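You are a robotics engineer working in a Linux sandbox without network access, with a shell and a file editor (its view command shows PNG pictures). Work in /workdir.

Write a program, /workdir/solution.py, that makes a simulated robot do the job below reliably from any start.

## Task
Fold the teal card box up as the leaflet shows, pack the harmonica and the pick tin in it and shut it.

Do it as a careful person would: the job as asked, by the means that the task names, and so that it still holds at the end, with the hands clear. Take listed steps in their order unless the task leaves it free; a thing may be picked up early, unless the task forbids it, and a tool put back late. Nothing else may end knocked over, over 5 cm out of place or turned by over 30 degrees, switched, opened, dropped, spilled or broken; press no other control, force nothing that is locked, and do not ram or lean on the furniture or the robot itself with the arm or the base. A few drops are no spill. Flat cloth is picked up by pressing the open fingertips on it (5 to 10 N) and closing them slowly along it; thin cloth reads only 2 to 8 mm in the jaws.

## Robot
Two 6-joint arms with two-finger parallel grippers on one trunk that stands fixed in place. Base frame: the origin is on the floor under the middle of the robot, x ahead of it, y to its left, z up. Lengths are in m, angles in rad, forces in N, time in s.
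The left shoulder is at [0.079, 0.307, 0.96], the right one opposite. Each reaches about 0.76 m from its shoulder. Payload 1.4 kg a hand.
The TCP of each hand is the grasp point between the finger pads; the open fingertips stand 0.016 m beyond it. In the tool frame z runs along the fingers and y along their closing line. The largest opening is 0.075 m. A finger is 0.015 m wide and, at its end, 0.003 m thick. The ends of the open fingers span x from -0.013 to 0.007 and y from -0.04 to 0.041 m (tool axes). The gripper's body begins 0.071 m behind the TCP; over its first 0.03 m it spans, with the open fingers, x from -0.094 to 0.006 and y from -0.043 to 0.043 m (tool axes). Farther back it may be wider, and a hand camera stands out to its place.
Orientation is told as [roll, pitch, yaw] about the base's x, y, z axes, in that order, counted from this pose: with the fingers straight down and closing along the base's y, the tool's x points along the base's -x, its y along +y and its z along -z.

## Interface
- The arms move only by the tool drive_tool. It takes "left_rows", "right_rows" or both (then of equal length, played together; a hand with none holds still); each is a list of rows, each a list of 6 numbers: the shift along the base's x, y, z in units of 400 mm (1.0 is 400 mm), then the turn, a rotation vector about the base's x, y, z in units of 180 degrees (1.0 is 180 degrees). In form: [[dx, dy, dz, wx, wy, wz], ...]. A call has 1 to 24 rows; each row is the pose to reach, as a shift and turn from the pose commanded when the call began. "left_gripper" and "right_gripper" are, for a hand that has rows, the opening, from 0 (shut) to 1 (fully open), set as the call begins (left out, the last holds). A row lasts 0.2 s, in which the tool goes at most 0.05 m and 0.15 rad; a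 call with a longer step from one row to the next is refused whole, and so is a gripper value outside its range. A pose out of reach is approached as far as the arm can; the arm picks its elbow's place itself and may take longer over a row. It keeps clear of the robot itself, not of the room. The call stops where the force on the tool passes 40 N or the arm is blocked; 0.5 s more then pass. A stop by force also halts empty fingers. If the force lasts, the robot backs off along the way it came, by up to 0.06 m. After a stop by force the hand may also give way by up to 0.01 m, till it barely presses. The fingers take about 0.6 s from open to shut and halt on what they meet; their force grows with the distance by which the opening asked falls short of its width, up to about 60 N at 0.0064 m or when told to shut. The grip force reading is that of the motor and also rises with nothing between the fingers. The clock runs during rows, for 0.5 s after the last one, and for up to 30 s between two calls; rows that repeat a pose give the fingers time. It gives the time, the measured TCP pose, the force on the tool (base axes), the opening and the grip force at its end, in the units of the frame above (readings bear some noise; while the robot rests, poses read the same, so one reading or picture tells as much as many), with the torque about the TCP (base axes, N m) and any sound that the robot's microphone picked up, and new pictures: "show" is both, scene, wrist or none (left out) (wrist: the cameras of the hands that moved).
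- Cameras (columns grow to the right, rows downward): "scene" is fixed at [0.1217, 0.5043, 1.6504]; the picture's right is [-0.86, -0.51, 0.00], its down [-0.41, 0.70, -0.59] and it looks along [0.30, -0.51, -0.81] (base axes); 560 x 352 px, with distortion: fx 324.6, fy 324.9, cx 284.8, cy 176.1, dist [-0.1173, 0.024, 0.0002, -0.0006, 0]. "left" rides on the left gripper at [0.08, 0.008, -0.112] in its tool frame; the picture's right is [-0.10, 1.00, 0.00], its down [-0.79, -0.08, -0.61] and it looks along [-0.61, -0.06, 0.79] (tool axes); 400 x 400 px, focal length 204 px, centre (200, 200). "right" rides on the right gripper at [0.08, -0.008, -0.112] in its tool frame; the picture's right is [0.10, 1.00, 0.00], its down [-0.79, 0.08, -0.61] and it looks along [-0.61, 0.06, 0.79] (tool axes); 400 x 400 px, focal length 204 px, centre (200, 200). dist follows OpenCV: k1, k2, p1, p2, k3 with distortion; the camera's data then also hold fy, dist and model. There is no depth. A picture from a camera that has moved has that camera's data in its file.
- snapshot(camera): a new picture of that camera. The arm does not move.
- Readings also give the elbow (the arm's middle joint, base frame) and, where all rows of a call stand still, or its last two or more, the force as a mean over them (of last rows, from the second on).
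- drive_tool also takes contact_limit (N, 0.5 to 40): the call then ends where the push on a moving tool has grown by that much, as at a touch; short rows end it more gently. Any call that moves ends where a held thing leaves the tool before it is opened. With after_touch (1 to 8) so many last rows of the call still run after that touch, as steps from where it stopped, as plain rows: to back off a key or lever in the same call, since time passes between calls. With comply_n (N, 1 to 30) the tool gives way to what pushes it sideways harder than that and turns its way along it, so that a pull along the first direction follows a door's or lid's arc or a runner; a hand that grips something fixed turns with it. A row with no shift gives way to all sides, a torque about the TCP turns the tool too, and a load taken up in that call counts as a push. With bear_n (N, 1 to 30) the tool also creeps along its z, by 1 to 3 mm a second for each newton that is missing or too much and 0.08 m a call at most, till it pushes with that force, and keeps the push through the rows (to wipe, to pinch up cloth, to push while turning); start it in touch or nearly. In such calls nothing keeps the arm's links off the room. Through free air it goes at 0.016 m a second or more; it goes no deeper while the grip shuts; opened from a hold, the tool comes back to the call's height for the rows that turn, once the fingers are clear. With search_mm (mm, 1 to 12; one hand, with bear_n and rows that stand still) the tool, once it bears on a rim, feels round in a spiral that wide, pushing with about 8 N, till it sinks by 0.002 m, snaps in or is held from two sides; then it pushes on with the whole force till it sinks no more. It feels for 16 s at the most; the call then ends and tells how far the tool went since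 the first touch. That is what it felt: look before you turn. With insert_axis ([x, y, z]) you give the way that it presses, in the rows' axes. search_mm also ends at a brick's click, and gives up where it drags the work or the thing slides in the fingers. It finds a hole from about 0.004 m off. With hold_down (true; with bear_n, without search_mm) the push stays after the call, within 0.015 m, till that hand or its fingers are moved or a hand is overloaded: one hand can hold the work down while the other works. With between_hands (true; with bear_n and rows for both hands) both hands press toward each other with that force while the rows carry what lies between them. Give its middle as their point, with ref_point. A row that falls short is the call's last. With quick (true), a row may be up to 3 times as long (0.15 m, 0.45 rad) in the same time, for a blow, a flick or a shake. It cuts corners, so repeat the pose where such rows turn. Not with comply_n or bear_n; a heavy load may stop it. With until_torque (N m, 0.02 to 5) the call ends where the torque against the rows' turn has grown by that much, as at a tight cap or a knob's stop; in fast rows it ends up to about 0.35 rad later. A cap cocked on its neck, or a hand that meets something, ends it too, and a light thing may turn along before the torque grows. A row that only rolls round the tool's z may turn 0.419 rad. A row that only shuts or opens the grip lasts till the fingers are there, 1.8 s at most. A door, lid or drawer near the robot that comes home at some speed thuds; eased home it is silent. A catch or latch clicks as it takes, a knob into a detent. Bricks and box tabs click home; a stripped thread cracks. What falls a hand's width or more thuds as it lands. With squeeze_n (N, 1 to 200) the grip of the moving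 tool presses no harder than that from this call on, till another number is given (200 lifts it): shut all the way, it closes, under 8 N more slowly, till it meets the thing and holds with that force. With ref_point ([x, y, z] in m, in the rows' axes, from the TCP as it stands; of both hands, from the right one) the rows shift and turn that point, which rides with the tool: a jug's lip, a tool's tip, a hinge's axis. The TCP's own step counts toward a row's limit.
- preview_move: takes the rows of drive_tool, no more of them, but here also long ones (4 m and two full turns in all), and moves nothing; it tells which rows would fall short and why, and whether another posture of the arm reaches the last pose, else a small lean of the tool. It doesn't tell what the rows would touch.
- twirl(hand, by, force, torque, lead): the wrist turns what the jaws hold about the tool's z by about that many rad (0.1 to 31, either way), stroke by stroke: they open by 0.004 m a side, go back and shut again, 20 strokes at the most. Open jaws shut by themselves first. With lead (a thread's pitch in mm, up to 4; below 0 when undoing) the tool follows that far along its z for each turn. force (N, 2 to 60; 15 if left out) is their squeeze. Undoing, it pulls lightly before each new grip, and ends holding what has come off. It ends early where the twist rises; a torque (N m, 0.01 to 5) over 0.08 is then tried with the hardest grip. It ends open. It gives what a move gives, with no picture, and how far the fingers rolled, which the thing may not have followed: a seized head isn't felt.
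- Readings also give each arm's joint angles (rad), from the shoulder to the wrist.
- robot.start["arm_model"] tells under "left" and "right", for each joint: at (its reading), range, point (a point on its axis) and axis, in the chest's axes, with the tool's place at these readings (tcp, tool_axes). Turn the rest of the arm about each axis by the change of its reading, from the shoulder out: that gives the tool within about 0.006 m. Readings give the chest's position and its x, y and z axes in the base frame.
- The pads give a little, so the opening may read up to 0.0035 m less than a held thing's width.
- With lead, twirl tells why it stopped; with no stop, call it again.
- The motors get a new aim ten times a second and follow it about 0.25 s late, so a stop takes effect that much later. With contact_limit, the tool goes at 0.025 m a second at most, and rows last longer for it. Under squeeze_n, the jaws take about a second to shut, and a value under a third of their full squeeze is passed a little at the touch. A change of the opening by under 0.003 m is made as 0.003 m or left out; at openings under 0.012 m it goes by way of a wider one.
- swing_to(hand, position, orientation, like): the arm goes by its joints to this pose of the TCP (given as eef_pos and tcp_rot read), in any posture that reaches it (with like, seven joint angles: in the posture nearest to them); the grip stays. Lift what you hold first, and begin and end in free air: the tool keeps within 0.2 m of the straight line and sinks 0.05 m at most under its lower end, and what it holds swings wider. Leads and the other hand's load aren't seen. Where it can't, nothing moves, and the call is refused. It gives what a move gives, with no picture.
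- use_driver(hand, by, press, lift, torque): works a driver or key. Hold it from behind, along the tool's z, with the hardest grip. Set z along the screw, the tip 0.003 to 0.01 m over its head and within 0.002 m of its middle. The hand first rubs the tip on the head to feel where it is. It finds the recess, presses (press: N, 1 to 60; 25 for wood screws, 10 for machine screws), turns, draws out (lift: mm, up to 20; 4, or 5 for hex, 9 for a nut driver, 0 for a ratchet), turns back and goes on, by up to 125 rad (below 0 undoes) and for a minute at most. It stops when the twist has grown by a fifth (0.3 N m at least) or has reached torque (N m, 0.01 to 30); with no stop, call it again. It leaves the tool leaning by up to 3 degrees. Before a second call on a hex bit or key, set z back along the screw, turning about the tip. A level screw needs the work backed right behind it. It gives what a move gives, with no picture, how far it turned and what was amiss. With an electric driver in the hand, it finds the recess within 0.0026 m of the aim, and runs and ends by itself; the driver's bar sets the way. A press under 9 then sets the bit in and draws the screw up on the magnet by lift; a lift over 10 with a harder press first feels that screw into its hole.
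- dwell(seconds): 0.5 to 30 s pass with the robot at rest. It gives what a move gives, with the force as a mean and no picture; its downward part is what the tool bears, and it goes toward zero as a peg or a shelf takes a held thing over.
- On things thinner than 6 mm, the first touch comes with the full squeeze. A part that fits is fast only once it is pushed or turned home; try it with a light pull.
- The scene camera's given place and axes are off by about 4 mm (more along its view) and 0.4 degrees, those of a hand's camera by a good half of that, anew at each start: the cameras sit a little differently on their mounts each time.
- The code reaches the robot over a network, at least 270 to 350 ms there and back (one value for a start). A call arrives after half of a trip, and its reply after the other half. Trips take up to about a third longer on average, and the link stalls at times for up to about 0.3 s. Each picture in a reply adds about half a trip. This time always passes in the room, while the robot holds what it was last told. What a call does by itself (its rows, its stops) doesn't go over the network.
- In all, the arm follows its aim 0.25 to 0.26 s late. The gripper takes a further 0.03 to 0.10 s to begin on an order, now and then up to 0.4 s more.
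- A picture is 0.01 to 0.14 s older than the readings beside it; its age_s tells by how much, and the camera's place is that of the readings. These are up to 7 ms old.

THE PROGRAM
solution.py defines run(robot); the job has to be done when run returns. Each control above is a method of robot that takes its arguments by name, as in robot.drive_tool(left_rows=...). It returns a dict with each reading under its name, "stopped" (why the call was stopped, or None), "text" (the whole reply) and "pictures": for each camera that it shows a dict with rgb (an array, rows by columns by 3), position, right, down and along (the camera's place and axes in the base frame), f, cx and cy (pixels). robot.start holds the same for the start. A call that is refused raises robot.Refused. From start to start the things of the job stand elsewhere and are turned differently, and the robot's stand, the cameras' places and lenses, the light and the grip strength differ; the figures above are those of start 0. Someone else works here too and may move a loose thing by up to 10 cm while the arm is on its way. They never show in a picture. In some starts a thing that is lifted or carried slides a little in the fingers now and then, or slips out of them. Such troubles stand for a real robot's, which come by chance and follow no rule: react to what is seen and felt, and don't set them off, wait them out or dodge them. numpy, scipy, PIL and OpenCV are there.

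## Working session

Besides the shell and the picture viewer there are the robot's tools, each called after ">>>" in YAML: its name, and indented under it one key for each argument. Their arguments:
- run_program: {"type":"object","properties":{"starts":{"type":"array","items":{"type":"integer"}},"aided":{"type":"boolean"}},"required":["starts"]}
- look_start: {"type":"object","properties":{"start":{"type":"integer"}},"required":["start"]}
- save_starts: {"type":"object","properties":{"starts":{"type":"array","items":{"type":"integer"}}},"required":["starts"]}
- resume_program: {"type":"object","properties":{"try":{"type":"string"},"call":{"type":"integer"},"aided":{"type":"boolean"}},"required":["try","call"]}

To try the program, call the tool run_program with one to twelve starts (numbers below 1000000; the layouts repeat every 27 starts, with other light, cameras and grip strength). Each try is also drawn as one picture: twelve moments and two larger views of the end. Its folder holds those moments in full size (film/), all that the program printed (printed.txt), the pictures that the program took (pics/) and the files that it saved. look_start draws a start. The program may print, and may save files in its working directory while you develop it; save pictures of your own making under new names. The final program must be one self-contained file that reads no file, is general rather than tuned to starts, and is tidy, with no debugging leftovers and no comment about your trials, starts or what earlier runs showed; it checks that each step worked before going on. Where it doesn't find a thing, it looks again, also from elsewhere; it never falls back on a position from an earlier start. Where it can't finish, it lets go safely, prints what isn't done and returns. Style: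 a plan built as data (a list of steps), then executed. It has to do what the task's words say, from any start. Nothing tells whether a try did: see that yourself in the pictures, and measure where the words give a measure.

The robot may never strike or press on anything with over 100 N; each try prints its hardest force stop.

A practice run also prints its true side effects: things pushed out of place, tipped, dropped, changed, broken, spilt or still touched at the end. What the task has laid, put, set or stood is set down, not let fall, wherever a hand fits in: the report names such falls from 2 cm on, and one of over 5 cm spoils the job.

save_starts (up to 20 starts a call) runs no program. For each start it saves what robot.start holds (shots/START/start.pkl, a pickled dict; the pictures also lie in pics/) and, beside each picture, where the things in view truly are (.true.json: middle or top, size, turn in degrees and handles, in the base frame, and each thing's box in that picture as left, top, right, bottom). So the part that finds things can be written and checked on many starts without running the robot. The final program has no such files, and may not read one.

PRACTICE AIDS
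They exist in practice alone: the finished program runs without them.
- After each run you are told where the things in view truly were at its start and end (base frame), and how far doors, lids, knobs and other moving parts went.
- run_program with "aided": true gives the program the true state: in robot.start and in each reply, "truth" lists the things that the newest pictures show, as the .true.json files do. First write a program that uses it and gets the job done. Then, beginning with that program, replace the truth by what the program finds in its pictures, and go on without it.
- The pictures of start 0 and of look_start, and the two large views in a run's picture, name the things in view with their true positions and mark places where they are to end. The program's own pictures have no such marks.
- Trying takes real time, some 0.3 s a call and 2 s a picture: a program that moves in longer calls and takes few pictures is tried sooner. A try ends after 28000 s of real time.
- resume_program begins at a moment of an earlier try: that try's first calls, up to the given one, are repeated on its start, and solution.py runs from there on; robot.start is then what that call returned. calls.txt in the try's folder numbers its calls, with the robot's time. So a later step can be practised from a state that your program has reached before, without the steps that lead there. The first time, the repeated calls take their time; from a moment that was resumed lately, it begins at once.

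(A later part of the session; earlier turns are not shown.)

>>> run_program:
  starts: [163,169,175,177,179,184,185,187,188,204]
  aided: true

```text
start 163: the program ran to its end; ended at 637 s after 294 calls; force stops 0; side effects: none; picture: runs/107_start163/film.png
truly, at the start (base frame, m): teal card box middle [0.473, 0.001, 0.751], turned -74.0 degrees; harmonica middle [0.522, 0.278, 0.76], turned -6.0 degrees; teal card box inside top [0.475, 0.001, 0.753], turned -74.0 degrees; pick tin middle [0.535, -0.256, 0.759], turned -69.0 degrees; red plug middle [0.612, -0.441, 0.757], turned 90.0 degrees; red plug middle [0.612, -0.483, 0.757], turned 90.0 degrees; green plug middle [0.612, -0.524, 0.757], turned 90.0 degrees; teal card box right front ear middle [0.424, -0.128, 0.751], turned to -0.0 degrees (shut 90.0, open 0.0); teal card box left front ear middle [0.364, 0.084, 0.751], turned to -0.0 degrees (shut 90.0, open 0.0)
truly, at the end (base frame, m): teal card box middle [0.389, -0.023, 0.751], turned -2.0 degrees; teal card box wall top middle [0.388, -0.077, 0.799], turned to 87.4 degrees (shut 90.0, open 0.0); teal card box front wall middle [0.388, -0.08, 0.775], turned to 89.4 degrees (shut 90.0, open 0.0); teal card box lid flap middle [0.388, -0.068, 0.777], turned to 85.8 degrees (shut 90.0, open 0.0); teal card box inner wall middle [0.388, -0.073, 0.776], turned to 91.7 degrees (shut 90.0, open 0.0); teal card box lid middle [0.39, -0.016, 0.797], turned to 93.8 degrees (shut 90.0, open 0.0); teal card box back wall middle [0.391, 0.035, 0.775], turned to 87.4 degrees (shut 90.0, open 0.0); teal card box right side middle [0.476, -0.025, 0.775], turned to 89.6 degrees (shut 90.0, open 0.0); teal card box left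 side middle [0.303, -0.021, 0.775], turned to 89.5 degrees (shut 90.0, open 0.0); box leaflet middle [0.856, -0.026, 0.883], turned -83.0 degrees; orange t-shirt middle [0.735, 0.369, 0.784], its own corners (two of the hem, then the upper outer ends) [[0.814, 0.373, 0.751], [0.744, 0.361, 0.751], [0.681, 0.464, 0.751], [0.788, 0.307, 0.751]], the middle of its top edge [0.654, 0.381, 0.76], 17% lying open; red plug middle [0.612, -0.441, 0.757], turned 90.0 degrees
truly, parts that move: teal card box right front ear turns from 90 (shut) to 0 (open) degrees: -0 at the start, -14.6 to 148.5 on the way, 89.6 at the end; teal card box left front ear turns from 90 (shut) to 0 (open) degrees: -0 at the start, -18.6 to 148.3 on the way, 89.6 at the end; teal card box left side turns from 90 (shut) to 0 (open) degrees: -0 at the start, -0 to 142.8 on the way, 89.5 at the end; teal card box left back ear turns from 90 (shut) to 0 (open) degrees: 0 at the start, -18.6 to 150.4 on the way, 89.4 at the end; teal card box left lid wing turns from 90 (shut) to 0 (open) degrees: 0 at the start, 0 to 172 on the way, 93.1 at the end; teal card box front wall turns from 90 (shut) to 0 (open) degrees: -0 at the start, -0 to 92.3 on the way, 89.4 at the end; teal card box back wall turns from 90 (shut) to 0 (open) degrees: -0 at the start, -0.4 to 90.5 on the way, 87.4 at the end; teal card box wall top turns from 90 (shut) to 0 (open) degrees: -0 at the start, -0.1 to 98.4 on the way, 87.4 at the end
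ALL DONE

start 169: the program ran to its end; ended at 635 s after 304 calls; force stops 0; side effects: none; picture: runs/107_start169/film.png
truly, at the start (base frame, m): teal card box middle [0.435, -0.025, 0.751], turned -65.0 degrees; harmonica middle [0.367, 0.22, 0.76], turned 78.0 degrees; teal card box inside top [0.437, -0.025, 0.753], turned -65.0 degrees; pick tin middle [0.408, -0.298, 0.759], turned -80.0 degrees; teal card box left front ear middle [0.314, 0.04, 0.751], turned to -0.0 degrees (shut 90.0, open 0.0); teal card box left side middle [0.389, 0.075, 0.751], turned to -0.0 degrees (shut 90.0, open 0.0); teal card box left back ear middle [0.461, 0.108, 0.751], turned to 0.0 degrees (shut 90.0, open 0.0); teal card box front wall middle [0.362, -0.059, 0.751], turned to -0.0 degrees (shut 90.0, open 0.0); teal card box wall top middle [0.338, -0.071, 0.751], turned to -0.0 degrees (shut 90.0, open 0.0); teal card box inner wall middle [0.314, -0.082, 0.751], turned to -0.0 degrees (shut 90.0, open 0.0); teal card box back wall middle [0.508, 0.009, 0.751], turned to -0.0 degrees (shut 90.0, open 0.0); teal card box left lid wing middle [0.536, 0.131, 0.751], turned to 0.0 degrees (shut 90.0, open 0.0); teal card box lid middle [0.576, 0.04, 0.751], turned to -0.0 degrees (shut 90.0, open 0.0); teal card box right front ear middle [0.407, -0.16, 0.751], turned to -0.0 degrees (shut 90.0, open 0.0); red plug middle [0.512, -0.491, 0.757], turned 90.0 degrees; teal card box right side middle [0.482, -0.125, 0.751], turned to -0.0 degrees (shut 90.0, open 0.0)
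truly, at the end (base frame, m): teal card box middle [0.386, -0.03, 0.751], turned 0.0 degrees; teal card box wall top middle [0.386, -0.083, 0.799], turned to 88.3 degrees (shut 90.0, open 0.0); teal card box front wall middle [0.386, -0.086, 0.775], turned to 89.4 degrees (shut 90.0, open 0.0); teal card box lid flap middle [0.386, -0.075, 0.777], turned to 85.8 degrees (shut 90.0, open 0.0); teal card box inner wall middle [0.386, -0.079, 0.776], turned to 90.8 degrees (shut 90.0, open 0.0); teal card box lid middle [0.386, -0.022, 0.797], turned to 93.8 degrees (shut 90.0, open 0.0); teal card box back wall middle [0.386, 0.028, 0.775], turned to 87.4 degrees (shut 90.0, open 0.0); teal card box right side middle [0.473, -0.03, 0.775], turned to 89.4 degrees (shut 90.0, open 0.0); teal card box left side middle [0.299, -0.029, 0.775], turned to 89.4 degrees (shut 90.0, open 0.0); orange t-shirt middle [0.635, 0.319, 0.784], its own corners (two of the hem, then the upper outer ends) [[0.714, 0.323, 0.751], [0.644, 0.311, 0.751], [0.581, 0.414, 0.751], [0.688, 0.257, 0.751]], the middle of its top edge [0.554, 0.331, 0.76], 17% lying open; box leaflet middle [0.754, -0.181, 0.883], turned -104.0 degrees
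truly, parts that move: teal card box left front ear turns from 90 (shut) to 0 (open) degrees: -0 at the start, -22.9 to 148.5 on the way, 89.6 at the end; teal card box left side turns from 90 (shut) to 0 (open) degrees: -0 at the start, -0 to 144.4 on the way, 89.4 at the end; teal card box left back ear turns from 90 (shut) to 0 (open) degrees: 0 at the start, -22.9 to 149.9 on the way, 89.4 at the end; teal card box front wall turns from 90 (shut) to 0 (open) degrees: -0 at the start, -0 to 92.1 on the way, 89.4 at the end; teal card box wall top turns from 90 (shut) to 0 (open) degrees: -0 at the start, -0 to 98.1 on the way, 88.3 at the end; teal card box inner wall turns from 90 (shut) to 0 (open) degrees: -0 at the start, -0 to 109.3 on the way, 90.8 at the end; teal card box back wall turns from 90 (shut) to 0 (open) degrees: -0 at the start, -0.9 to 90.5 on the way, 87.4 at the end; teal card box left lid wing turns from 90 (shut) to 0 (open) degrees: 0 at the start, 0 to 172 on the way, 93.1 at the end
ALL DONE

start 175: the program ran to its end; ended at 687 s after 336 calls; force stops 0; side effects: none; picture: runs/107_start175/film.png
truly, at the start (base frame, m): teal card box middle [0.462, 0.068, 0.751], turned 92.0 degrees; harmonica middle [0.412, 0.285, 0.76], turned -137.0 degrees; teal card box inside top [0.46, 0.068, 0.753], turned 92.0 degrees; pick tin middle [0.436, -0.197, 0.759], turned -93.0 degrees; teal card box right back ear middle [0.377, 0.174, 0.751], turned to 0.0 degrees (shut 90.0, open 0.0); teal card box right lid wing middle [0.3, 0.16, 0.751], turned to 0.0 degrees (shut 90.0, open 0.0); teal card box right side middle [0.457, 0.178, 0.751], turned to -0.0 degrees (shut 90.0, open 0.0); teal card box lid middle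 [0.307, 0.061, 0.751], turned to -0.0 degrees (shut 90.0, open 0.0); teal card box back wall middle [0.381, 0.064, 0.751], turned to -0.0 degrees (shut 90.0, open 0.0); teal card box lid flap middle [0.236, 0.058, 0.751], turned to -0.0 degrees (shut 90.0, open 0.0); teal card box right front ear middle [0.539, 0.181, 0.751], turned to -0.0 degrees (shut 90.0, open 0.0); teal card box front wall middle [0.542, 0.071, 0.751], turned to -0.0 degrees (shut 90.0, open 0.0); teal card box left lid wing middle [0.308, -0.038, 0.751], turned to 0.0 degrees (shut 90.0, open 0.0); teal card box left back ear middle [0.387, -0.046, 0.751], turned to 0.0 degrees (shut 90.0, open 0.0); teal card box wall top middle [0.569, 0.072, 0.751], turned to -0.0 degrees (shut 90.0, open 0.0); teal card box left side middle [0.466, -0.042, 0.751], turned to -0.0 degrees (shut 90.0, open 0.0)
truly, at the end (base frame, m): teal card box wall top middle [0.394, -0.079, 0.799], turned to 89.4 degrees (shut 90.0, open 0.0); teal card box front wall middle [0.394, -0.083, 0.775], turned to 89.4 degrees (shut 90.0, open 0.0); teal card box inner wall middle [0.394, -0.075, 0.775], turned to 89.7 degrees (shut 90.0, open 0.0); teal card box lid flap middle [0.394, -0.071, 0.775], turned to 85.0 degrees (shut 90.0, open 0.0); teal card box lid middle [0.396, -0.019, 0.797], turned to 94.7 degrees (shut 90.0, open 0.0); teal card box back wall middle [0.397, 0.032, 0.775], turned to 87.5 degrees (shut 90.0, open 0.0); teal card box right side middle [0.482, -0.028, 0.775], turned to 89.7 degrees (shut 90.0, open 0.0); teal card box left lid wing middle [0.315, -0.018, 0.78], turned to 93.0 degrees (shut 90.0, open 0.0); teal card box left side middle [0.309, -0.023, 0.775], turned to 89.7 degrees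 (shut 90.0, open 0.0); red plug middle [0.562, -0.391, 0.757], turned 90.0 degrees; red plug middle [0.562, -0.433, 0.757], turned 90.0 degrees; box leaflet middle [0.845, 0.001, 0.883], turned -109.0 degrees; green plug middle [0.562, -0.474, 0.757], turned 90.0 degrees; orange t-shirt middle [0.684, 0.419, 0.784], its own corners (two of the hem, then the upper outer ends) [[0.764, 0.424, 0.751], [0.693, 0.411, 0.751], [0.631, 0.514, 0.751], [0.738, 0.358, 0.751]], the middle of its top edge [0.604, 0.431, 0.76], 17% lying open
truly, parts that move: teal card box right back ear turns from 90 (shut) to 0 (open) degrees: 0 at the start, -18.6 to 149.9 on the way, 89.4 at the end; teal card box right lid wing turns from 90 (shut) to 0 (open) degrees: 0 at the start, -0.1 to 172 on the way, 93.3 at the end; teal card box right side turns from 90 (shut) to 0 (open) degrees: -0 at the start, -0 to 142.8 on the way, 89.7 at the end; teal card box lid turns from 90 (shut) to 0 (open) degrees: -0 at the start, -1.3 to 94.7 on the way, 94.7 at the end; teal card box back wall turns from 90 (shut) to 0 (open) degrees: -0 at the start, -1.1 to 90.5 on the way, 87.5 at the end; teal card box lid flap turns from 90 (shut) to 0 (open) degrees: -0 at the start, -0 to 118.6 on the way, 85 at the end; teal card box right front ear turns from 90 (shut) to 0 (open) degrees: -0 at the start, -18.6 to 148.6 on the way, 89.6 at the end; teal card box front wall turns from 90 (shut) to 0 (open) degrees: -0 at the start, -0 to 92.3 on the way, 89.4 at the end
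ALL DONE

start 177: the program ran to its end; ended at 665 s after 313 calls; force stops 0; side effects: none; picture: runs/107_start177/film.png
truly, at the start (base frame, m): teal card box middle [0.483, -0.065, 0.751], turned -66.0 degrees; harmonica middle [0.505, 0.283, 0.76], turned 7.0 degrees; teal card box inside top [0.484, -0.064, 0.753], turned -66.0 degrees; pick tin middle [0.502, -0.263, 0.759], turned -94.0 degrees; teal card box inner wall middle [0.361, -0.12, 0.751], turned to -0.0 degrees (shut 90.0, open 0.0); teal card box wall top middle [0.385, -0.109, 0.751], turned to -0.0 degrees (shut 90.0, open 0.0); teal card box right front ear middle [0.452, -0.199, 0.751], turned to -0.0 degrees (shut 90.0, open 0.0); teal card box front wall middle [0.409, -0.098, 0.751], turned to -0.0 degrees (shut 90.0, open 0.0); teal card box right side middle [0.528, -0.166, 0.751], turned to -0.0 degrees (shut 90.0, open 0.0); teal card box left front ear middle [0.362, 0.002, 0.751], turned to -0.0 degrees (shut 90.0, open 0.0); teal card box left side middle [0.438, 0.035, 0.751], turned to -0.0 degrees (shut 90.0, open 0.0); teal card box right back ear middle [0.6, -0.133, 0.751], turned to 0.0 degrees (shut 90.0, open 0.0); teal card box back wall middle [0.556, -0.032, 0.751], turned to -0.0 degrees (shut 90.0, open 0.0); teal card box left back ear middle [0.51, 0.068, 0.751], turned to 0.0 degrees (shut 90.0, open 0.0); teal card box right lid wing middle [0.667, -0.091, 0.751], turned to 0.0 degrees (shut 90.0, open 0.0); teal card box lid middle [0.624, -0.002, 0.751], turned to -0.0 degrees (shut 90.0, open 0.0)
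truly, at the end (base frame, m): teal card box wall top middle [0.4, -0.077, 0.799], turned to 88.7 degrees (shut 90.0, open 0.0); teal card box front wall middle [0.4, -0.08, 0.775], turned to 89.4 degrees (shut 90.0, open 0.0); teal card box inner wall middle [0.4, -0.073, 0.776], turned to 90.4 degrees (shut 90.0, open 0.0); teal card box lid flap middle [0.4, -0.069, 0.776], turned to 85.0 degrees (shut 90.0, open 0.0); teal card box back wall middle [0.401, 0.034, 0.775], turned to 87.5 degrees (shut 90.0, open 0.0); teal card box lid middle [0.401, -0.016, 0.797], turned to 94.6 degrees (shut 90.0, open 0.0); teal card box right side middle [0.487, -0.024, 0.775], turned to 89.7 degrees (shut 90.0, open 0.0); teal card box left side middle [0.314, -0.022, 0.775], turned to 89.7 degrees (shut 90.0, open 0.0); orange t-shirt middle [0.735, 0.369, 0.784], its own corners (two of the hem, then the upper outer ends) [[0.814, 0.373, 0.751], [0.744, 0.361, 0.751], [0.681, 0.464, 0.751], [0.788, 0.307, 0.751]], the middle of its top edge [0.654, 0.381, 0.76], 17% lying open; box leaflet middle [0.856, -0.082, 0.883], turned -104.0 degrees
truly, parts that move: teal card box inner wall turns from 90 (shut) to 0 (open) degrees: -0 at the start, -0 to 108.3 on the way, 90.4 at the end; teal card box wall top turns from 90 (shut) to 0 (open) degrees: -0 at the start, -0 to 98 on the way, 88.7 at the end; teal card box right front ear turns from 90 (shut) to 0 (open) degrees: -0 at the start, -42.2 to 147.9 on the way, 89.6 at the end; teal card box front wall turns from 90 (shut) to 0 (open) degrees: -0 at the start, -0 to 90.8 on the way, 89.4 at the end; teal card box right side turns from 90 (shut) to 0 (open) degrees: -0 at the start, -0.1 to 150.3 on the way, 89.7 at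 the end; teal card box left front ear turns from 90 (shut) to 0 (open) degrees: -0 at the start, -22.6 to 146.2 on the way, 89.6 at the end; teal card box left side turns from 90 (shut) to 0 (open) degrees: -0 at the start, -0 to 144.3 on the way, 89.7 at the end; teal card box right back ear turns from 90 (shut) to 0 (open) degrees: 0 at the start, -42.2 to 150.1 on the way, 89.4 at the end
ALL DONE

start 179: the program ran to its end; ended at 639 s after 297 calls; force stops 0; side effects: none; picture: runs/107_start179/film.png
truly, at the start (base frame, m): teal card box middle [0.425, 0.057, 0.751], turned -95.0 degrees; harmonica middle [0.44, 0.288, 0.76], turned 178.0 degrees; teal card box inside top [0.427, 0.056, 0.753], turned -95.0 degrees; pick tin middle [0.453, -0.138, 0.759], turned -65.0 degrees; teal card box left front ear middle [0.353, 0.173, 0.751], turned to -0.0 degrees (shut 90.0, open 0.0); teal card box left side middle [0.435, 0.166, 0.751], turned to -0.0 degrees (shut 90.0, open 0.0); teal card box wall top middle [0.318, 0.066, 0.751], turned to -0.0 degrees (shut 90.0, open 0.0); teal card box front wall middle [0.345, 0.064, 0.751], turned to -0.0 degrees (shut 90.0, open 0.0); teal card box inner wall middle [0.292, 0.068, 0.751], turned to -0.0 degrees (shut 90.0, open 0.0); teal card box left back ear middle [0.514, 0.159, 0.751], turned to 0.0 degrees (shut 90.0, open 0.0); teal card box back wall middle [0.505, 0.05, 0.751], turned to -0.0 degrees (shut 90.0, open 0.0); teal card box right front ear middle [0.334, -0.046, 0.751], turned to -0.0 degrees (shut 90.0, open 0.0); teal card box left lid wing middle [0.591, 0.141, 0.751], turned to 0.0 degrees (shut 90.0, open 0.0); teal card box right side middle [0.416,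 -0.053, 0.751], turned to -0.0 degrees (shut 90.0, open 0.0); teal card box lid middle [0.58, 0.043, 0.751], turned to -0.0 degrees (shut 90.0, open 0.0); teal card box right back ear middle [0.495, -0.06, 0.751], turned to 0.0 degrees (shut 90.0, open 0.0)
truly, at the end (base frame, m): teal card box wall top middle [0.389, -0.076, 0.799], turned to 87.6 degrees (shut 90.0, open 0.0); teal card box front wall middle [0.389, -0.079, 0.775], turned to 89.4 degrees (shut 90.0, open 0.0); teal card box inner wall middle [0.389, -0.072, 0.776], turned to 91.5 degrees (shut 90.0, open 0.0); teal card box lid flap middle [0.389, -0.067, 0.776], turned to 85.2 degrees (shut 90.0, open 0.0); teal card box lid middle [0.39, -0.015, 0.797], turned to 94.4 degrees (shut 90.0, open 0.0); teal card box back wall middle [0.391, 0.036, 0.775], turned to 87.4 degrees (shut 90.0, open 0.0); teal card box right side middle [0.477, -0.024, 0.775], turned to 89.6 degrees (shut 90.0, open 0.0); teal card box left side middle [0.303, -0.02, 0.775], turned to 89.6 degrees (shut 90.0, open 0.0); red plug middle [0.562, -0.341, 0.757], turned 90.0 degrees; box leaflet middle [0.798, 0.057, 0.883], turned -76.0 degrees; red patch lead middle [0.692, -0.362, 0.753]
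truly, parts that move: teal card box left front ear turns from 90 (shut) to 0 (open) degrees: -0 at the start, -14.3 to 148 on the way, 89.6 at the end; teal card box left side turns from 90 (shut) to 0 (open) degrees: -0 at the start, -0 to 141.4 on the way, 89.6 at the end; teal card box wall top turns from 90 (shut) to 0 (open) degrees: -0 at the start, -0 to 97.3 on the way, 87.6 at the end; teal card box front wall turns from 90 (shut) to 0 (open) degrees: -0 at the start, -0 to 92.4 on the way, 89.4 at the end; teal card box inner wall turns from 90 (shut) to 0 (open) degrees: -0 at the start, -0 to 109.8 on the way, 91.5 at the end; teal card box left back ear turns from 90 (shut) to 0 (open) degrees: 0 at the start, -14.3 to 150.6 on the way, 89.4 at the end; teal card box back wall turns from 90 (shut) to 0 (open) degrees: -0 at the start, -0.4 to 90.5 on the way, 87.4 at the end; teal card box right front ear turns from 90 (shut) to 0 (open) degrees: -0 at the start, -23.2 to 148.3 on the way, 89.6 at the end
ALL DONE

start 184: the program ran to its end; ended at 688 s after 313 calls; force stops 0; side effects: none; picture: runs/107_start184/film.png
truly, at the start (base frame, m): teal card box middle [0.404, -0.121, 0.751], turned -29.0 degrees; harmonica middle [0.455, 0.21, 0.76], turned 77.0 degrees; teal card box inside top [0.405, -0.119, 0.753], turned -29.0 degrees; pick tin middle [0.474, -0.316, 0.759], turned -78.0 degrees; teal card box left back ear middle [0.346, 0.002, 0.751], turned to 0.0 degrees (shut 90.0, open 0.0); teal card box left side middle [0.308, -0.068, 0.751], turned to -0.0 degrees (shut 90.0, open 0.0); teal card box left lid wing middle [0.393, 0.065, 0.751], turned to 0.0 degrees (shut 90.0, open 0.0); teal card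 box left front ear middle [0.268, -0.14, 0.751], turned to -0.0 degrees (shut 90.0, open 0.0); teal card box back wall middle [0.443, -0.05, 0.751], turned to -0.0 degrees (shut 90.0, open 0.0); teal card box lid middle [0.479, 0.015, 0.751], turned to -0.0 degrees (shut 90.0, open 0.0); teal card box lid flap middle [0.513, 0.077, 0.751], turned to 0.0 degrees (shut 90.0, open 0.0); teal card box front wall middle [0.366, -0.191, 0.751], turned to -0.0 degrees (shut 90.0, open 0.0); teal card box wall top middle [0.353, -0.215, 0.751], turned to -0.0 degrees (shut 90.0, open 0.0); teal card box inner wall middle [0.34, -0.238, 0.751], turned to -0.0 degrees (shut 90.0, open 0.0); teal card box right lid wing middle [0.567, -0.03, 0.751], turned to 0.0 degrees (shut 90.0, open 0.0); teal card box right back ear middle [0.539, -0.104, 0.751], turned to 0.0 degrees (shut 90.0, open 0.0)
truly, at the end (base frame, m): teal card box wall top middle [0.4, -0.073, 0.799], turned to 85.2 degrees (shut 90.0, open 0.0); teal card box front wall middle [0.4, -0.077, 0.775], turned to 89.4 degrees (shut 90.0, open 0.0); teal card box lid flap middle [0.4, -0.065, 0.778], turned to 86.3 degrees (shut 90.0, open 0.0); teal card box inner wall middle [0.4, -0.07, 0.776], turned to 93.9 degrees (shut 90.0, open 0.0); teal card box lid middle [0.401, -0.013, 0.798], turned to 93.4 degrees (shut 90.0, open 0.0); teal card box back wall middle [0.401, 0.038, 0.775], turned to 87.4 degrees (shut 90.0, open 0.0); teal card box right side middle [0.487, -0.02, 0.775], turned to 89.4 degrees (shut 90.0, open 0.0); teal card box left side middle [0.314, -0.019, 0.775], turned to 89.3 degrees (shut 90.0, open 0.0); orange t-shirt middle [0.685, 0.319, 0.784], its own corners (two of the hem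, then the upper outer ends) [[0.764, 0.323, 0.751], [0.694, 0.311, 0.751], [0.631, 0.414, 0.751], [0.738, 0.257, 0.751]], the middle of its top edge [0.604, 0.331, 0.76], 17% lying open; box leaflet middle [0.865, 0.007, 0.883], turned -96.0 degrees
truly, parts that move: teal card box left back ear turns from 90 (shut) to 0 (open) degrees: 0 at the start, -17.3 to 150.4 on the way, 89.4 at the end; teal card box left side turns from 90 (shut) to 0 (open) degrees: -0 at the start, -0 to 142.4 on the way, 89.3 at the end; teal card box left lid wing turns from 90 (shut) to 0 (open) degrees: 0 at the start, -0.1 to 172 on the way, 93.4 at the end; teal card box left front ear turns from 90 (shut) to 0 (open) degrees: -0 at the start, -17.4 to 147.7 on the way, 89.6 at the end; teal card box back wall turns from 90 (shut) to 0 (open) degrees: -0 at the start, -0.2 to 90.5 on the way, 87.4 at the end; teal card box lid turns from 90 (shut) to 0 (open) degrees: -0 at the start, -1 to 93.4 on the way, 93.4 at the end; teal card box lid flap turns from 90 (shut) to 0 (open) degrees: 0 at the start, 0 to 114.2 on the way, 86.3 at the end; teal card box front wall turns from 90 (shut) to 0 (open) degrees: -0 at the start, -0.1 to 92.5 on the way, 89.4 at the end
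ALL DONE

start 185: the program ran to its end; ended at 645 s after 307 calls; force stops 0; side effects: none; picture: runs/107_start185/film.png
truly, at the start (base frame, m): teal card box middle [0.456, -0.101, 0.751], turned -128.0 degrees; harmonica middle [0.431, 0.197, 0.76], turned 81.0 degrees; teal card box inside top [0.457, -0.102, 0.753], turned -128.0 degrees; pick tin middle [0.431, -0.306, 0.759], turned -97.0 degrees; red plug middle [0.562, -0.491, 0.757], turned 90.0 degrees; red plug middle [0.562, -0.533, 0.757], turned 90.0 degrees; green plug middle [0.562, -0.574, 0.757], turned 90.0 degrees; teal card box right back ear middle [0.451, -0.236, 0.751], turned to 0.0 degrees (shut 90.0, open 0.0); teal card box right side middle [0.388, -0.188, 0.751], turned to -0.0 degrees (shut 90.0, open 0.0); green plug middle [0.562, -0.616, 0.757], turned 90.0 degrees
truly, at the end (base frame, m): teal card box wall top middle [0.384, -0.083, 0.799], turned to 86.9 degrees (shut 90.0, open 0.0); teal card box front wall middle [0.384, -0.086, 0.775], turned to 89.4 degrees (shut 90.0, open 0.0); teal card box lid flap middle [0.385, -0.074, 0.777], turned to 85.7 degrees (shut 90.0, open 0.0); teal card box inner wall middle [0.384, -0.079, 0.776], turned to 92.2 degrees (shut 90.0, open 0.0); teal card box lid middle [0.387, -0.022, 0.797], turned to 93.9 degrees (shut 90.0, open 0.0); teal card box back wall middle [0.388, 0.029, 0.775], turned to 87.4 degrees (shut 90.0, open 0.0); teal card box right side middle [0.473, -0.032, 0.775], turned to 89.4 degrees (shut 90.0, open 0.0); teal card box left side middle [0.3, -0.026, 0.775], turned to 89.4 degrees (shut 90.0, open 0.0); orange t-shirt middle [0.685, 0.319, 0.784], its own corners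 (two of the hem, then the upper outer ends) [[0.764, 0.323, 0.751], [0.694, 0.311, 0.751], [0.631, 0.414, 0.751], [0.738, 0.257, 0.751]], the middle of its top edge [0.604, 0.331, 0.76], 17% lying open; box leaflet middle [0.852, -0.02, 0.883], turned -76.0 degrees
truly, parts that move: teal card box right back ear turns from 90 (shut) to 0 (open) degrees: 0 at the start, -26.7 to 149.5 on the way, 89.4 at the end; teal card box right side turns from 90 (shut) to 0 (open) degrees: -0 at the start, -0.1 to 145.8 on the way, 89.4 at the end; teal card box left front ear turns from 90 (shut) to 0 (open) degrees: -0 at the start, -23.7 to 149.2 on the way, 89.6 at the end; teal card box inner wall turns from 90 (shut) to 0 (open) degrees: -0 at the start, -0 to 107 on the way, 92.2 at the end; teal card box wall top turns from 90 (shut) to 0 (open) degrees: -0 at the start, -0 to 89.7 on the way, 86.9 at the end; teal card box left side turns from 90 (shut) to 0 (open) degrees: -0 at the start, -0 to 144.7 on the way, 89.4 at the end; teal card box front wall turns from 90 (shut) to 0 (open) degrees: -0 at the start, -0 to 91.7 on the way, 89.4 at the end; teal card box left back ear turns from 90 (shut) to 0 (open) degrees: 0 at the start, -23.7 to 147.6 on the way, 89.4 at the end
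ALL DONE

start 187: the program ran to its end; ended at 879 s after 429 calls; force stops 1, the hardest at 40 N; side effects: none; picture: runs/107_start187/film.png
truly, at the start (base frame, m): teal card box middle [0.503, 0.124, 0.751], turned -54.0 degrees; harmonica middle [0.54, 0.378, 0.76], turned -34.0 degrees; teal card box inside top [0.504, 0.125, 0.753], turned -54.0 degrees; pick tin middle [0.543, -0.181, 0.759], turned -54.0 degrees; teal card box left front ear middle [0.371, 0.165, 0.751], turned to -0.0 degrees (shut 90.0, open 0.0); teal card box left side middle [0.438, 0.213, 0.751], turned to -0.0 degrees (shut 90.0, open 0.0); teal card box inner wall middle [0.394, 0.046, 0.751], turned to -0.0 degrees (shut 90.0, open 0.0); teal card box wall top middle [0.416, 0.061, 0.751], turned to -0.0 degrees (shut 90.0, open 0.0); teal card box front wall middle [0.438, 0.077, 0.751], turned to -0.0 degrees (shut 90.0, open 0.0); teal card box left back ear middle [0.503, 0.26, 0.751], turned to 0.0 degrees (shut 90.0, open 0.0); teal card box right front ear middle [0.5, -0.014, 0.751], turned to -0.0 degrees (shut 90.0, open 0.0); teal card box back wall middle [0.568, 0.171, 0.751], turned to -0.0 degrees (shut 90.0, open 0.0); green plug middle [0.612, -0.424, 0.757], turned 90.0 degrees; green plug middle [0.612, -0.466, 0.757], turned 90.0 degrees; red plug middle [0.612, -0.383, 0.757], turned 90.0 degrees; teal card box right side middle [0.567, 0.035, 0.751], turned to -0.0 degrees (shut 90.0, open 0.0)
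truly, at the end (base frame, m): teal card box middle [0.432, -0.102, 0.751], turned 21.0 degrees; harmonica middle [0.401, -0.096, 0.763], turned 44.0 degrees; teal card box inside top [0.431, -0.1, 0.753], turned 21.0 degrees; pick tin middle [0.482, -0.088, 0.762], turned 95.0 degrees; teal card box lid flap middle [0.411, -0.047, 0.907], turned to -7.9 degrees (shut 90.0, open 0.0); teal card box right lid wing middle [0.488, -0.02, 0.837], turned to 91.0 degrees (shut 90.0, open 0.0); teal card box lid middle [0.406, -0.033, 0.839], turned to 52.2 degrees (shut 90.0, open 0.0); teal card box wall top middle [0.451, -0.152, 0.799], turned to 85.6 degrees (shut 90.0, open 0.0); teal card box right back ear middle [0.469, -0.029, 0.775], turned to 86.3 degrees (shut 90.0, open 0.0); teal card box front wall middle [0.452, -0.155, 0.775], turned to 89.4 degrees (shut 90.0, open 0.0); teal card box inner wall middle [0.45, -0.148, 0.776], turned to 93.5 degrees (shut 90.0, open 0.0); teal card box left lid wing middle [0.335, -0.078, 0.837], turned to 90.5 degrees (shut 90.0, open 0.0); teal card box left side middle [0.351, -0.133, 0.775], turned to 89.3 degrees (shut 90.0, open 0.0); teal card box right side middle [0.513, -0.071, 0.775], turned to 89.0 degrees (shut 90.0, open 0.0); teal card box back wall middle [0.406, -0.035, 0.77], turned to 51.6 degrees (shut 90.0, open 0.0); teal card box right front ear middle [0.505, -0.131, 0.776], turned to 89.6 degrees (shut 90.0, open 0.0)
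truly, parts that move: teal card box left front ear turns from 90 (shut) to 0 (open) degrees: -0 at the start, -27.5 to 149.1 on the way, 89.6 at the end; teal card box left side turns from 90 (shut) to 0 (open) degrees: -0 at the start, -0.1 to 146.1 on the way, 89.3 at the end; teal card box inner wall turns from 90 (shut) to 0 (open) degrees: -0 at the start, -0 to 109.7 on the way, 93.5 at the end; teal card box wall top turns from 90 (shut) to 0 (open) degrees: -0 at the start, -0.1 to 88.1 on the way, 85.6 at the end; teal card box front wall turns from 90 (shut) to 0 (open) degrees: -0 at the start, -0 to 91.9 on the way, 89.4 at the end; teal card box left back ear turns from 90 (shut) to 0 (open) degrees: 0 at the start, -27.5 to 144.1 on the way, 89.4 at the end; teal card box right front ear turns from 90 (shut) to 0 (open) degrees: -0 at the start, -22.2 to 145.2 on the way, 89.6 at the end; teal card box back wall turns from 90 (shut) to 0 (open) degrees: -0 at the start, -0.3 to 90.5 on the way, 51.6 at the end
FAILED shut the lid

start 188: the program ran to its end; ended at 651 s after 298 calls; force stops 0; side effects: none; picture: runs/107_start188/film.png
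truly, at the start (base frame, m): teal card box middle [0.406, -0.078, 0.751], turned -110.0 degrees; harmonica middle [0.462, 0.17, 0.76], turned 80.0 degrees; teal card box inside top [0.407, -0.079, 0.753], turned -110.0 degrees; pick tin middle [0.482, -0.313, 0.759], turned -58.0 degrees; teal card box right side middle [0.368, -0.182, 0.751], turned to -0.0 degrees (shut 90.0, open 0.0); teal card box right back ear middle [0.443, -0.209, 0.751], turned to 0.0 degrees (shut 90.0, open 0.0); teal card box right front ear middle [0.291, -0.154, 0.751], turned to -0.0 degrees (shut 90.0, open 0.0); teal card box right lid wing middle [0.521, -0.225, 0.751], turned to 0.0 degrees (shut 90.0, open 0.0); teal card box back wall middle [0.481, -0.105, 0.751], turned to -0.0 degrees (shut 90.0, open 0.0); teal card box front wall middle [0.33, -0.051, 0.751], turned to -0.0 degrees (shut 90.0, open 0.0); teal card box wall top middle [0.305, -0.042, 0.751], turned to -0.0 degrees (shut 90.0, open 0.0); teal card box inner wall middle [0.28, -0.033, 0.751], turned to -0.0 degrees (shut 90.0, open 0.0); teal card box lid middle [0.552, -0.131, 0.751], turned to -0.0 degrees (shut 90.0, open 0.0); teal card box left side middle [0.443, 0.025, 0.751], turned to -0.0 degrees (shut 90.0, open 0.0); teal card box lid flap middle [0.618, -0.155, 0.751], turned to 0.0 degrees (shut 90.0, open 0.0); teal card box left back ear middle [0.518, -0.002, 0.751], turned to 0.0 degrees (shut 90.0, open 0.0)
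truly, at the end (base frame, m): teal card box wall top middle [0.39, -0.084, 0.799], turned to 85.1 degrees (shut 90.0, open 0.0); teal card box front wall middle [0.39, -0.087, 0.775], turned to 89.4 degrees (shut 90.0, open 0.0); teal card box inner wall middle [0.39, -0.08, 0.776], turned to 94.0 degrees (shut 90.0, open 0.0); teal card box lid flap middle [0.39, -0.076, 0.776], turned to 85.0 degrees (shut 90.0, open 0.0); teal card box back wall middle [0.392, 0.027, 0.775], turned to 87.5 degrees (shut 90.0, open 0.0); teal card box lid middle [0.391, -0.024, 0.797], turned to 94.7 degrees (shut 90.0, open 0.0); teal card box right side middle [0.478, -0.032, 0.775], turned to 89.6 degrees (shut 90.0, open 0.0); teal card box left side middle [0.304, -0.029, 0.775], turned to 89.6 degrees (shut 90.0, open 0.0); orange t-shirt middle [0.685, 0.319, 0.784], its own corners (two of the hem, then the upper outer ends) [[0.764, 0.323, 0.751], [0.694, 0.311, 0.751], [0.631, 0.414, 0.751], [0.738, 0.257, 0.751]], the middle of its top edge [0.604, 0.331, 0.76], 17% lying open; box leaflet middle [0.815, 0.022, 0.883], turned -89.0 degrees
truly, parts that move: teal card box right side turns from 90 (shut) to 0 (open) degrees: -0 at the start, -0 to 142.6 on the way, 89.6 at the end; teal card box right back ear turns from 90 (shut) to 0 (open) degrees: 0 at the start, -18.1 to 150 on the way, 89.4 at the end; teal card box right front ear turns from 90 (shut) to 0 (open) degrees: -0 at the start, -18.1 to 147.8 on the way, 89.6 at the end; teal card box right lid wing turns from 90 (shut) to 0 (open) degrees: 0 at the start, 0 to 172 on the way, 93.4 at the end; teal card box back wall turns from 90 (shut) to 0 (open) degrees: -0 at the start, -0.4 to 90.5 on the way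, 87.5 at the end; teal card box front wall turns from 90 (shut) to 0 (open) degrees: -0 at the start, -0 to 92.1 on the way, 89.4 at the end; teal card box wall top turns from 90 (shut) to 0 (open) degrees: -0 at the start, -0 to 87.7 on the way, 85.1 at the end; teal card box inner wall turns from 90 (shut) to 0 (open) degrees: -0 at the start, -0 to 110.2 on the way, 94 at the end
ALL DONE

start 204: the program ran to its end; ended at 668 s after 309 calls; force stops 0; side effects: none; picture: runs/107_start204/film.png
truly, at the start (base frame, m): teal card box middle [0.483, -0.065, 0.751], turned -66.0 degrees; harmonica middle [0.505, 0.283, 0.76], turned 7.0 degrees; teal card box inside top [0.484, -0.064, 0.753], turned -66.0 degrees; pick tin middle [0.502, -0.263, 0.759], turned -94.0 degrees; teal card box inner wall middle [0.361, -0.12, 0.751], turned to -0.0 degrees (shut 90.0, open 0.0); teal card box wall top middle [0.385, -0.109, 0.751], turned to -0.0 degrees (shut 90.0, open 0.0); teal card box front wall middle [0.409, -0.098, 0.751], turned to -0.0 degrees (shut 90.0, open 0.0); teal card box right front ear middle [0.452, -0.199, 0.751], turned to -0.0 degrees (shut 90.0, open 0.0); teal card box right side middle [0.528, -0.166, 0.751], turned to -0.0 degrees (shut 90.0, open 0.0); teal card box left front ear middle [0.362, 0.002, 0.751], turned to -0.0 degrees (shut 90.0, open 0.0); teal card box left side middle [0.438, 0.035, 0.751], turned to -0.0 degrees (shut 90.0, open 0.0); teal card box back wall middle [0.556, -0.032, 0.751], turned to -0.0 degrees (shut 90.0, open 0.0); teal card box right back ear middle [0.6, -0.133, 0.751], turned to 0.0 degrees (shut 90.0, open 0.0); teal card box left back ear middle [0.51, 0.068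, 0.751], turned to 0.0 degrees (shut 90.0, open 0.0); teal card box lid middle [0.624, -0.002, 0.751], turned to -0.0 degrees (shut 90.0, open 0.0); teal card box right lid wing middle [0.667, -0.091, 0.751], turned to 0.0 degrees (shut 90.0, open 0.0)
truly, at the end (base frame, m): teal card box wall top middle [0.402, -0.075, 0.799], turned to 83.2 degrees (shut 90.0, open 0.0); teal card box front wall middle [0.402, -0.079, 0.775], turned to 89.4 degrees (shut 90.0, open 0.0); teal card box inner wall middle [0.402, -0.071, 0.776], turned to 95.8 degrees (shut 90.0, open 0.0); teal card box lid flap middle [0.402, -0.067, 0.777], turned to 85.8 degrees (shut 90.0, open 0.0); teal card box lid middle [0.402, -0.015, 0.797], turned to 93.8 degrees (shut 90.0, open 0.0); teal card box back wall middle [0.402, 0.036, 0.775], turned to 87.4 degrees (shut 90.0, open 0.0); teal card box right side middle [0.489, -0.022, 0.775], turned to 89.5 degrees (shut 90.0, open 0.0); teal card box left side middle [0.315, -0.022, 0.775], turned to 89.4 degrees (shut 90.0, open 0.0); orange t-shirt middle [0.735, 0.369, 0.784], its own corners (two of the hem, then the upper outer ends) [[0.814, 0.373, 0.751], [0.744, 0.361, 0.751], [0.681, 0.464, 0.751], [0.788, 0.307, 0.751]], the middle of its top edge [0.654, 0.381, 0.76], 17% lying open; box leaflet middle [0.856, -0.082, 0.883], turned -104.0 degrees; red plug middle [0.612, -0.441, 0.757], turned 90.0 degrees
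truly, parts that move: teal card box inner wall turns from 90 (shut) to 0 (open) degrees: -0 at the start, -0 to 121.6 on the way, 95.8 at the end; teal card box wall top turns from 90 (shut) to 0 (open) degrees: -0 at the start, -0.1 to 87.7 on the way, 83.2 at the end; teal card box front wall turns from 90 (shut) to 0 (open) degrees: -0 at the start, -0 to 92.4 on the way, 89.4 at the end; teal card box right front ear turns from 90 (shut) to 0 (open) degrees: -0 at the start, -15.9 to 149.1 on the way, 89.6 at the end; teal card box right side turns from 90 (shut) to 0 (open) degrees: -0 at the start, -0 to 141.8 on the way, 89.5 at the end; teal card box left front ear turns from 90 (shut) to 0 (open) degrees: -0 at the start, -21.6 to 145.6 on the way, 89.6 at the end; teal card box left side turns from 90 (shut) to 0 (open) degrees: -0 at the start, -0 to 143.9 on the way, 89.4 at the end; teal card box back wall turns from 90 (shut) to 0 (open) degrees: -0 at the start, -0.9 to 90.5 on the way, 87.4 at the end
ALL DONE
```

```bash
cd /workdir; v/S 107; for d in runs/107*; do echo $(basename $d) $(grep '   err (' $d/log.txt | grep -oE '[a-z]+[+-][0-9]{2,}' | tr '\n' ' '); done
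```

```text
## 107_start163 2 lay the blank in place; 2 fold the ears in;  wt: 48 87 89 88 87 
## 107_start169 2 lay the blank in place; 2 fold the ears in;  wt: 52 89 91 90 88 
## 107_start175 6 lay the blank in place; 2 fold the ears in;  wt: 52 89 91 90 89 
## 107_start177 2 lay the blank in place; 2 fold the right side up; 2 fold the ears in;  wt: 52 91 90 89 
#186 403s r 23,-44,15 aim 21,-47,11 f 0,0,-3 w12.6 |  right hand out of reach, approached as far as the arm can: row 1 (row 1: the arm can't take that pose from this posture; short by 0.0 m and 0.052 
## 107_start179 2 fold the ears in;  wt: 31 88 90 89 88 
## 107_start184 3 lay the blank in place; 2 fold the ears in;  wt: 29 84 88 86 85 
## 107_start185 2 lay the blank in place; 2 fold the ears in;  wt: 29 85 89 88 87 
## 107_start187 4 lay the blank in place; 2 fold the ears in; 5 shut the lid;  wt: 27 83 88 87 85 86 
#139 264s l -71,82,19 aim -70,22,22 f 0,0,0 w6.0 |  stopped in row 8 (right hand): the force on the tool passed its limit at 40 N (the readings are from after the stop); the commanded pose is now the 
PRINT FAILED shut the lid
## 107_start188 2 fold the ears in;  wt: 28 84 88 86 85 
## 107_start204 2 lay the blank in place; 2 fold the ears in;  wt: 28 80 86 85 83 
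107_start163
107_start169
107_start175
107_start177
107_start179 iw-10
107_start184 wt+11 iw-12
107_start185 wt+13 iw-15
107_start187 wt+13 iw-14 llw+10
107_start188 wt+12 iw-13
107_start204
```

```bash
cd /workdir; sed -n '/== .* turn the box/,$p' runs/107_start187/log.txt | cut -c1-165 | head -75
```

```text
== [287] turn the box (real 1268s)
#288 604s r 339,-31,174 aim 336,-32,180 f 0,0,0 w0.0 | 
#289 607s l -18,-53,29 aim -20,-53,26 f 0,0,0 w33.9 | 
#290 609s l -19,-53,29 aim -20,-53,26 f 0,0,0 w8.7 | 
#291 613s l 67,6,31 aim 69,8,26 f 0,0,0 w8.7 | 
#292 614s l -23,-52,30 aim -20,-53,26 f 0,0,0 w8.7 | 
#293 616s l -22,-54,30 aim -20,-53,26 f 0,0,0 w33.9 | 
#294 617s l -21,-53,91 aim -20,-53,95 f 0,0,0 w33.9 | 
#295 619s l -21,-53,145 aim -20,-53,150 f 0,0,0 w33.9 | 
#296 622s l 59,88,182 aim 60,90,180 f 0,0,0 w0.0 | r -0,-97,174 aim 0,-90,180 f 0,0,0 w0.0 | 
   TRUE (372,-18,-1.0) rs=89 rfe=90 lfe=90 rbe=85 fw=89 wt=85 iw=94 bw=37 lf=59 rlw=94 llw=94  
   err (12.7,2.2,0.8) lf+4 [0.6s] share 0.84
== [298] shut the lid (real 1322s)
#299 627s l 50,203,180 aim 50,203,180 f 0,0,0 w75.0 | r 87,-45,116 aim 86,-40,120 f 0,0,0 w0.0 | 
   SIGHT -1,4,3
#301 630s r 96,-25,44 aim 88,-18,45 f 1,-0,-14 w0.0 | 
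#302 632s l 52,156,64 aim 51,156,61 f 0,0,0 w75.0 | 
#303 634s l 50,50,119 aim 51,51,119 f -0,-1,-0 w75.0 | 
#304 638s l 48,52,40 aim 51,53,35 f 0,-5,-2 w75.0 | 
#305 639s l 49,54,38 aim 51,52,35 f 0,-0,-2 w75.0 | 
#306 642s r 52,-62,109 aim 51,-56,118 f 0,0,0 w0.0 | 
#307 644s l 51,50,40 aim 51,52,35 f 0,-0,-1 w75.0 | r 52,-59,87 aim 51,-53,97 f -0,1,-2 w0.0 | 
#308 645s l 52,47,40 aim 51,52,35 f -0,-1,-1 w75.0 | r 53,-53,78 aim 51,-50,85 f -0,2,-2 w0.0 | 
  !! {'hands': '19@2/3'}
#309 646s l 52,46,42 aim 51,52,35 f -0,-3,-1 w75.0 | r 53,-51,68 aim 51,-44,73 f -0,2,-1 w0.0 | 
  !! {'hands': '15@0/2'}
#310 648s r 53,-49,66 aim 51,-44,73 f -0,5,-1 w0.0 | 
  !! {'hands': '14@0/2'}
#311 649s r 52,-48,64 aim 51,-44,73 f -0,5,-1 w0.0 | 
  !! {'hands': '14@0/2'}
#312 650s r 52,-48,64 aim 51,-44,73 f -0,5,-1 w0.0 | 
  !! {'hands': '14@0/2'}
#313 652s r 52,-48,64 aim 51,-44,73 f -0,5,-1 w0.0 | 
  !! {'hands': '10@2/3'}
#314 653s l 51,48,46 aim 51,52,35 f -0,-3,-2 w75.0 | r 53,-48,54 aim 51,-45,61 f -0,5,-1 w0.0 | 
  !! {'hands': '10@0/2'}
#315 654s r 53,-48,54 aim 51,-45,61 f -0,5,-1 w0.0 | 
  !! {'hands': '10@0/2'}
#316 655s r 53,-48,54 aim 51,-45,61 f 0,5,-1 w0.0 | 
  !! {'hands': '10@0/2'}
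#317 657s r 53,-48,54 aim 51,-45,61 f -0,5,-1 w0.0 | 
  !! {'hands': '10@0/2'}
#318 658s r 53,-48,54 aim 51,-45,61 f 0,5,-1 w0.0 | 
  !! {'hands': '6@2/3'}
#319 659s l 51,47,52 aim 51,52,35 f -0,-3,-2 w74.7 | r 53,-54,41 aim 51,-49,49 f 0,5,0 w0.0 | 
  !! {'hands': '6@0/2'}
#320 660s r 53,-54,41 aim 51,-49,49 f 0,5,0 w0.0 | 
  !! {'hands': '6@0/2'}
#321 662s r 53,-54,41 aim 51,-49,49 f -0,5,0 w0.0 | 
  !! {'hands': '6@0/2'}
#322 663s r 53,-54,41 aim 51,-49,49 f -0,5,0 w0.0 | 
  !! {'hands': '6@0/2'}
#323 664s r 53,-54,41 aim 51,-49,49 f -0,5,0 w0.0 | 
  !! {'hands': '18@0/4'}
#324 666s l 53,43,46 aim 51,52,35 f 0,0,-3 w75.0 | r 53,-84,52 aim 51,-79,63 f 0,0,0 w0.0 | 
  !! {'hands': '17@4/5'}
#325 668s l 60,54,40 aim 51,52,35 f 0,0,-4 w75.0 | r 83,-56,59 aim 85,-40,69 f 0,0,0 w0.0 | 
  !! {'hands': '19@0/10'}
#326 671s l 59,53,40 aim 51,52,35 f 0,0,0 w75.0 | r 87,-54,46 aim 85,-40,45 f 0,0,-13 w0.0 | 
#327 673s r 87,-99,68 aim 85,-94,77 f 0,0,0 w0.0 | 
#328 676s l 52,61,116 aim 51,62,119 f 0,0,0 w75.0 | 
#329 677s l 51,89,166 aim 51,88,170 f 0,0,0 w75.0 | r 86,-99,160 aim 85,-94,170 f 0,0,0 w0.0 | 
#330 681s l 60,89,177 aim 60,90,180 f 0,0,0 w0.0 | r 2,-95,173 aim 0,-90,180 f 0,0,0 w0.0 | 
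   TRUE (384,-32,9.0) rs=89 ls=89 rfe=90 lfe=90 rbe=86 fw=89 wt=85 iw=94 bw=52 l=51 lf=-6 rlw=93 llw=93  
   err (11.9,1.6,0.3) rlw+3 llw+3 [3.5s] share 0.95
== [332] shut the lid (real 1463s)
#333 689s l 50,80,178 aim 50,81,180 f 0,0,0 w75.0 | r 85,-45,117 aim 87,-40,120 f 0,0,0 w0.0 | 
   SIGHT -3,4,1
#335 692s r 97,-24,44 aim 89,-18,47 f 1,0,-14 w0.0 | 
#336 693s l 52,78,114 aim 53,80,111 f 0,0,0 w75.0 | 
#337 696s l 51,5,91 aim 53,-1,95 f 0,-1,-1 w75.0 | 
#338 698s l 49,54,31 aim 53,53,35 f -0,-5,-2 w75.0 | 
#339 699s l 49,58,29 aim 53,54,35 f -0,-0,-2 w75.0 | 
#340 702s r 53,-61,111 aim 53,-56,120 f 0,0,0 w0.0 | 
#341 704s l 50,55,30 aim 53,54,35 f -0,-0,-1 w75.0 | r 52,-58,88 aim 53,-52,100 f 0,1,-2 w0.0 | 
```

```bash
cd /workdir; sed -n '/== .* shut the lid/,$p' runs/107_start188/log.txt | cut -c1-150; grep -E '^==|TRUE|SIGHT' runs/107_start187/log.txt | tail -24 | cut -c1-150
```

```text
== [275] shut the lid (real 1264s)
#276 609s l 48,202,180 aim 50,203,180 f 0,0,0 w74.9 | r 86,-40,122 aim 86,-40,120 f 0,0,0 w0.0 | 
   SIGHT 0,0,3
#278 612s r 91,-15,45 aim 86,-14,45 f 1,-0,-14 w0.0 | 
#279 614s l 52,160,64 aim 50,160,60 f 0,0,0 w74.9 | 
#280 616s l 49,57,117 aim 50,57,119 f -0,-1,-0 w74.9 | 
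#281 620s l 48,55,37 aim 50,57,35 f 0,-5,-2 w74.9 | 
#282 621s l 48,56,36 aim 50,55,35 f 0,-0,-2 w74.9 | 
#283 624s r 49,-53,116 aim 50,-52,118 f 0,0,0 w0.0 | 
#284 626s l 49,56,35 aim 50,55,35 f 0,-0,-1 w74.9 | r 51,-50,96 aim 50,-49,98 f -0,1,-2 w0.0 | 
#285 627s l 49,55,35 aim 50,55,35 f -0,-1,-1 w74.9 | r 50,-47,85 aim 50,-46,85 f -0,2,-2 w0.0 | 
#286 629s l 49,54,37 aim 50,55,35 f -0,-3,-1 w74.9 | r 50,-41,76 aim 50,-40,73 f 0,2,-1 w0.0 | 
#287 630s r 50,-39,76 aim 50,-40,73 f -0,3,-1 w0.0 | 
#288 631s l 49,54,37 aim 50,55,35 f -0,-3,-2 w74.9 | r 49,-40,65 aim 50,-42,61 f -0,3,-0 w0.0 | 
  !! {'hands': '15@2/3'}
#289 633s l 49,54,37 aim 50,55,35 f -0,-3,-2 w74.9 | r 50,-43,52 aim 50,-45,49 f 0,3,0 w0.0 | 
  !! {'hands': '18@0/4'}
#290 634s l 49,57,34 aim 50,55,35 f 0,0,-3 w74.9 | r 49,-75,60 aim 50,-75,63 f 0,0,0 w0.0 | 
  !! {'hands': '18@4/5'}
#291 636s l 48,57,31 aim 50,55,35 f 0,0,-4 w74.9 | r 82,-37,71 aim 84,-36,69 f 0,0,0 w0.0 | 
  !! {'hands': '19@0/10'}
#292 639s l 49,57,32 aim 50,55,35 f 0,0,0 w74.9 | r 87,-38,45 aim 84,-36,45 f 0,0,-13 w0.0 | 
#293 641s r 82,-90,71 aim 84,-90,77 f 0,0,0 w0.0 | 
#294 644s l 50,64,115 aim 50,65,119 f 0,0,0 w74.9 | 
#295 646s l 49,92,166 aim 50,91,170 f 0,0,0 w74.9 | r 83,-91,165 aim 84,-90,170 f 0,0,0 w0.0 | 
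#296 650s l 59,91,176 aim 60,90,180 f 0,0,0 w0.0 | r 0,-90,178 aim 0,-90,180 f 0,0,0 w0.0 | 
   TRUE (391,-31,-1.0) rs=90 rfe=90 lfe=90 rbe=89 fw=89 wt=85 iw=94 bw=88 l=95 lf=85 rlw=93 llw=93  
   err (-5.6,6.6,0.4) rbe-4 lf+3 [1.9s] share 0.88
ALL DONE
PRINT ALL DONE
real 1393s
   TRUE (346,-3,-90.0) rs=89 ls=89 rfe=90 lfe=90 rbe=85 lbe=81 fw=89 wt=88 iw=92 rlw=94 llw=94  
== [241] fold the lid flap (real 1012s)
   TRUE (347,-5,-91.0) rs=89 ls=89 rfe=90 rbe=85 lbe=84 fw=89 wt=87 iw=92 lf=59 rlw=94 llw=94  
== [261] pack the harmonica (real 1148s)
   TRUE (347,-5,-91.0) rs=89 ls=89 rfe=90 rbe=85 lbe=84 wt=87 iw=92 bw=37 lf=59 rlw=94 llw=94  
== [274] pack the pick tin (real 1208s)
   TRUE (347,-5,-91.0) rs=89 ls=89 rfe=90 rbe=85 lbe=84 fw=89 wt=87 iw=92 lf=59 rlw=94 llw=94  
== [287] turn the box (real 1268s)
   TRUE (372,-18,-1.0) rs=89 rfe=90 lfe=90 rbe=85 fw=89 wt=85 iw=94 bw=37 lf=59 rlw=94 llw=94  
== [298] shut the lid (real 1322s)
   SIGHT -1,4,3
   TRUE (384,-32,9.0) rs=89 ls=89 rfe=90 lfe=90 rbe=86 fw=89 wt=85 iw=94 bw=52 l=51 lf=-6 rlw=93 llw=93  
== [332] shut the lid (real 1463s)
   SIGHT -3,4,1
   TRUE (392,-44,8.0) rs=89 ls=89 rfe=90 lfe=90 rbe=86 fw=89 wt=85 iw=94 bw=52 l=52 lf=-6 rlw=92 llw=92  
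== [354] shut the lid (real 1525s)
   SIGHT -3,4,1
   TRUE (402,-81,16.0) ls=89 rfe=90 lfe=90 rbe=86 fw=89 wt=85 iw=94 bw=51 l=52 lf=-6 rlw=92 llw=92  
== [376] shut the lid (real 1593s)
   SIGHT -5,3,1
   TRUE (417,-93,17.0) ls=89 rfe=90 lfe=90 rbe=86 fw=89 wt=85 iw=94 bw=52 l=52 lf=-7 rlw=91 llw=91  
== [400] shut the lid (real 1677s)
   SIGHT -2,2,0
   TRUE (432,-102,21.0) rs=89 ls=89 lfe=90 rbe=86 fw=89 wt=86 iw=94 bw=52 l=52 lf=-8 rlw=91 llw=90  
```

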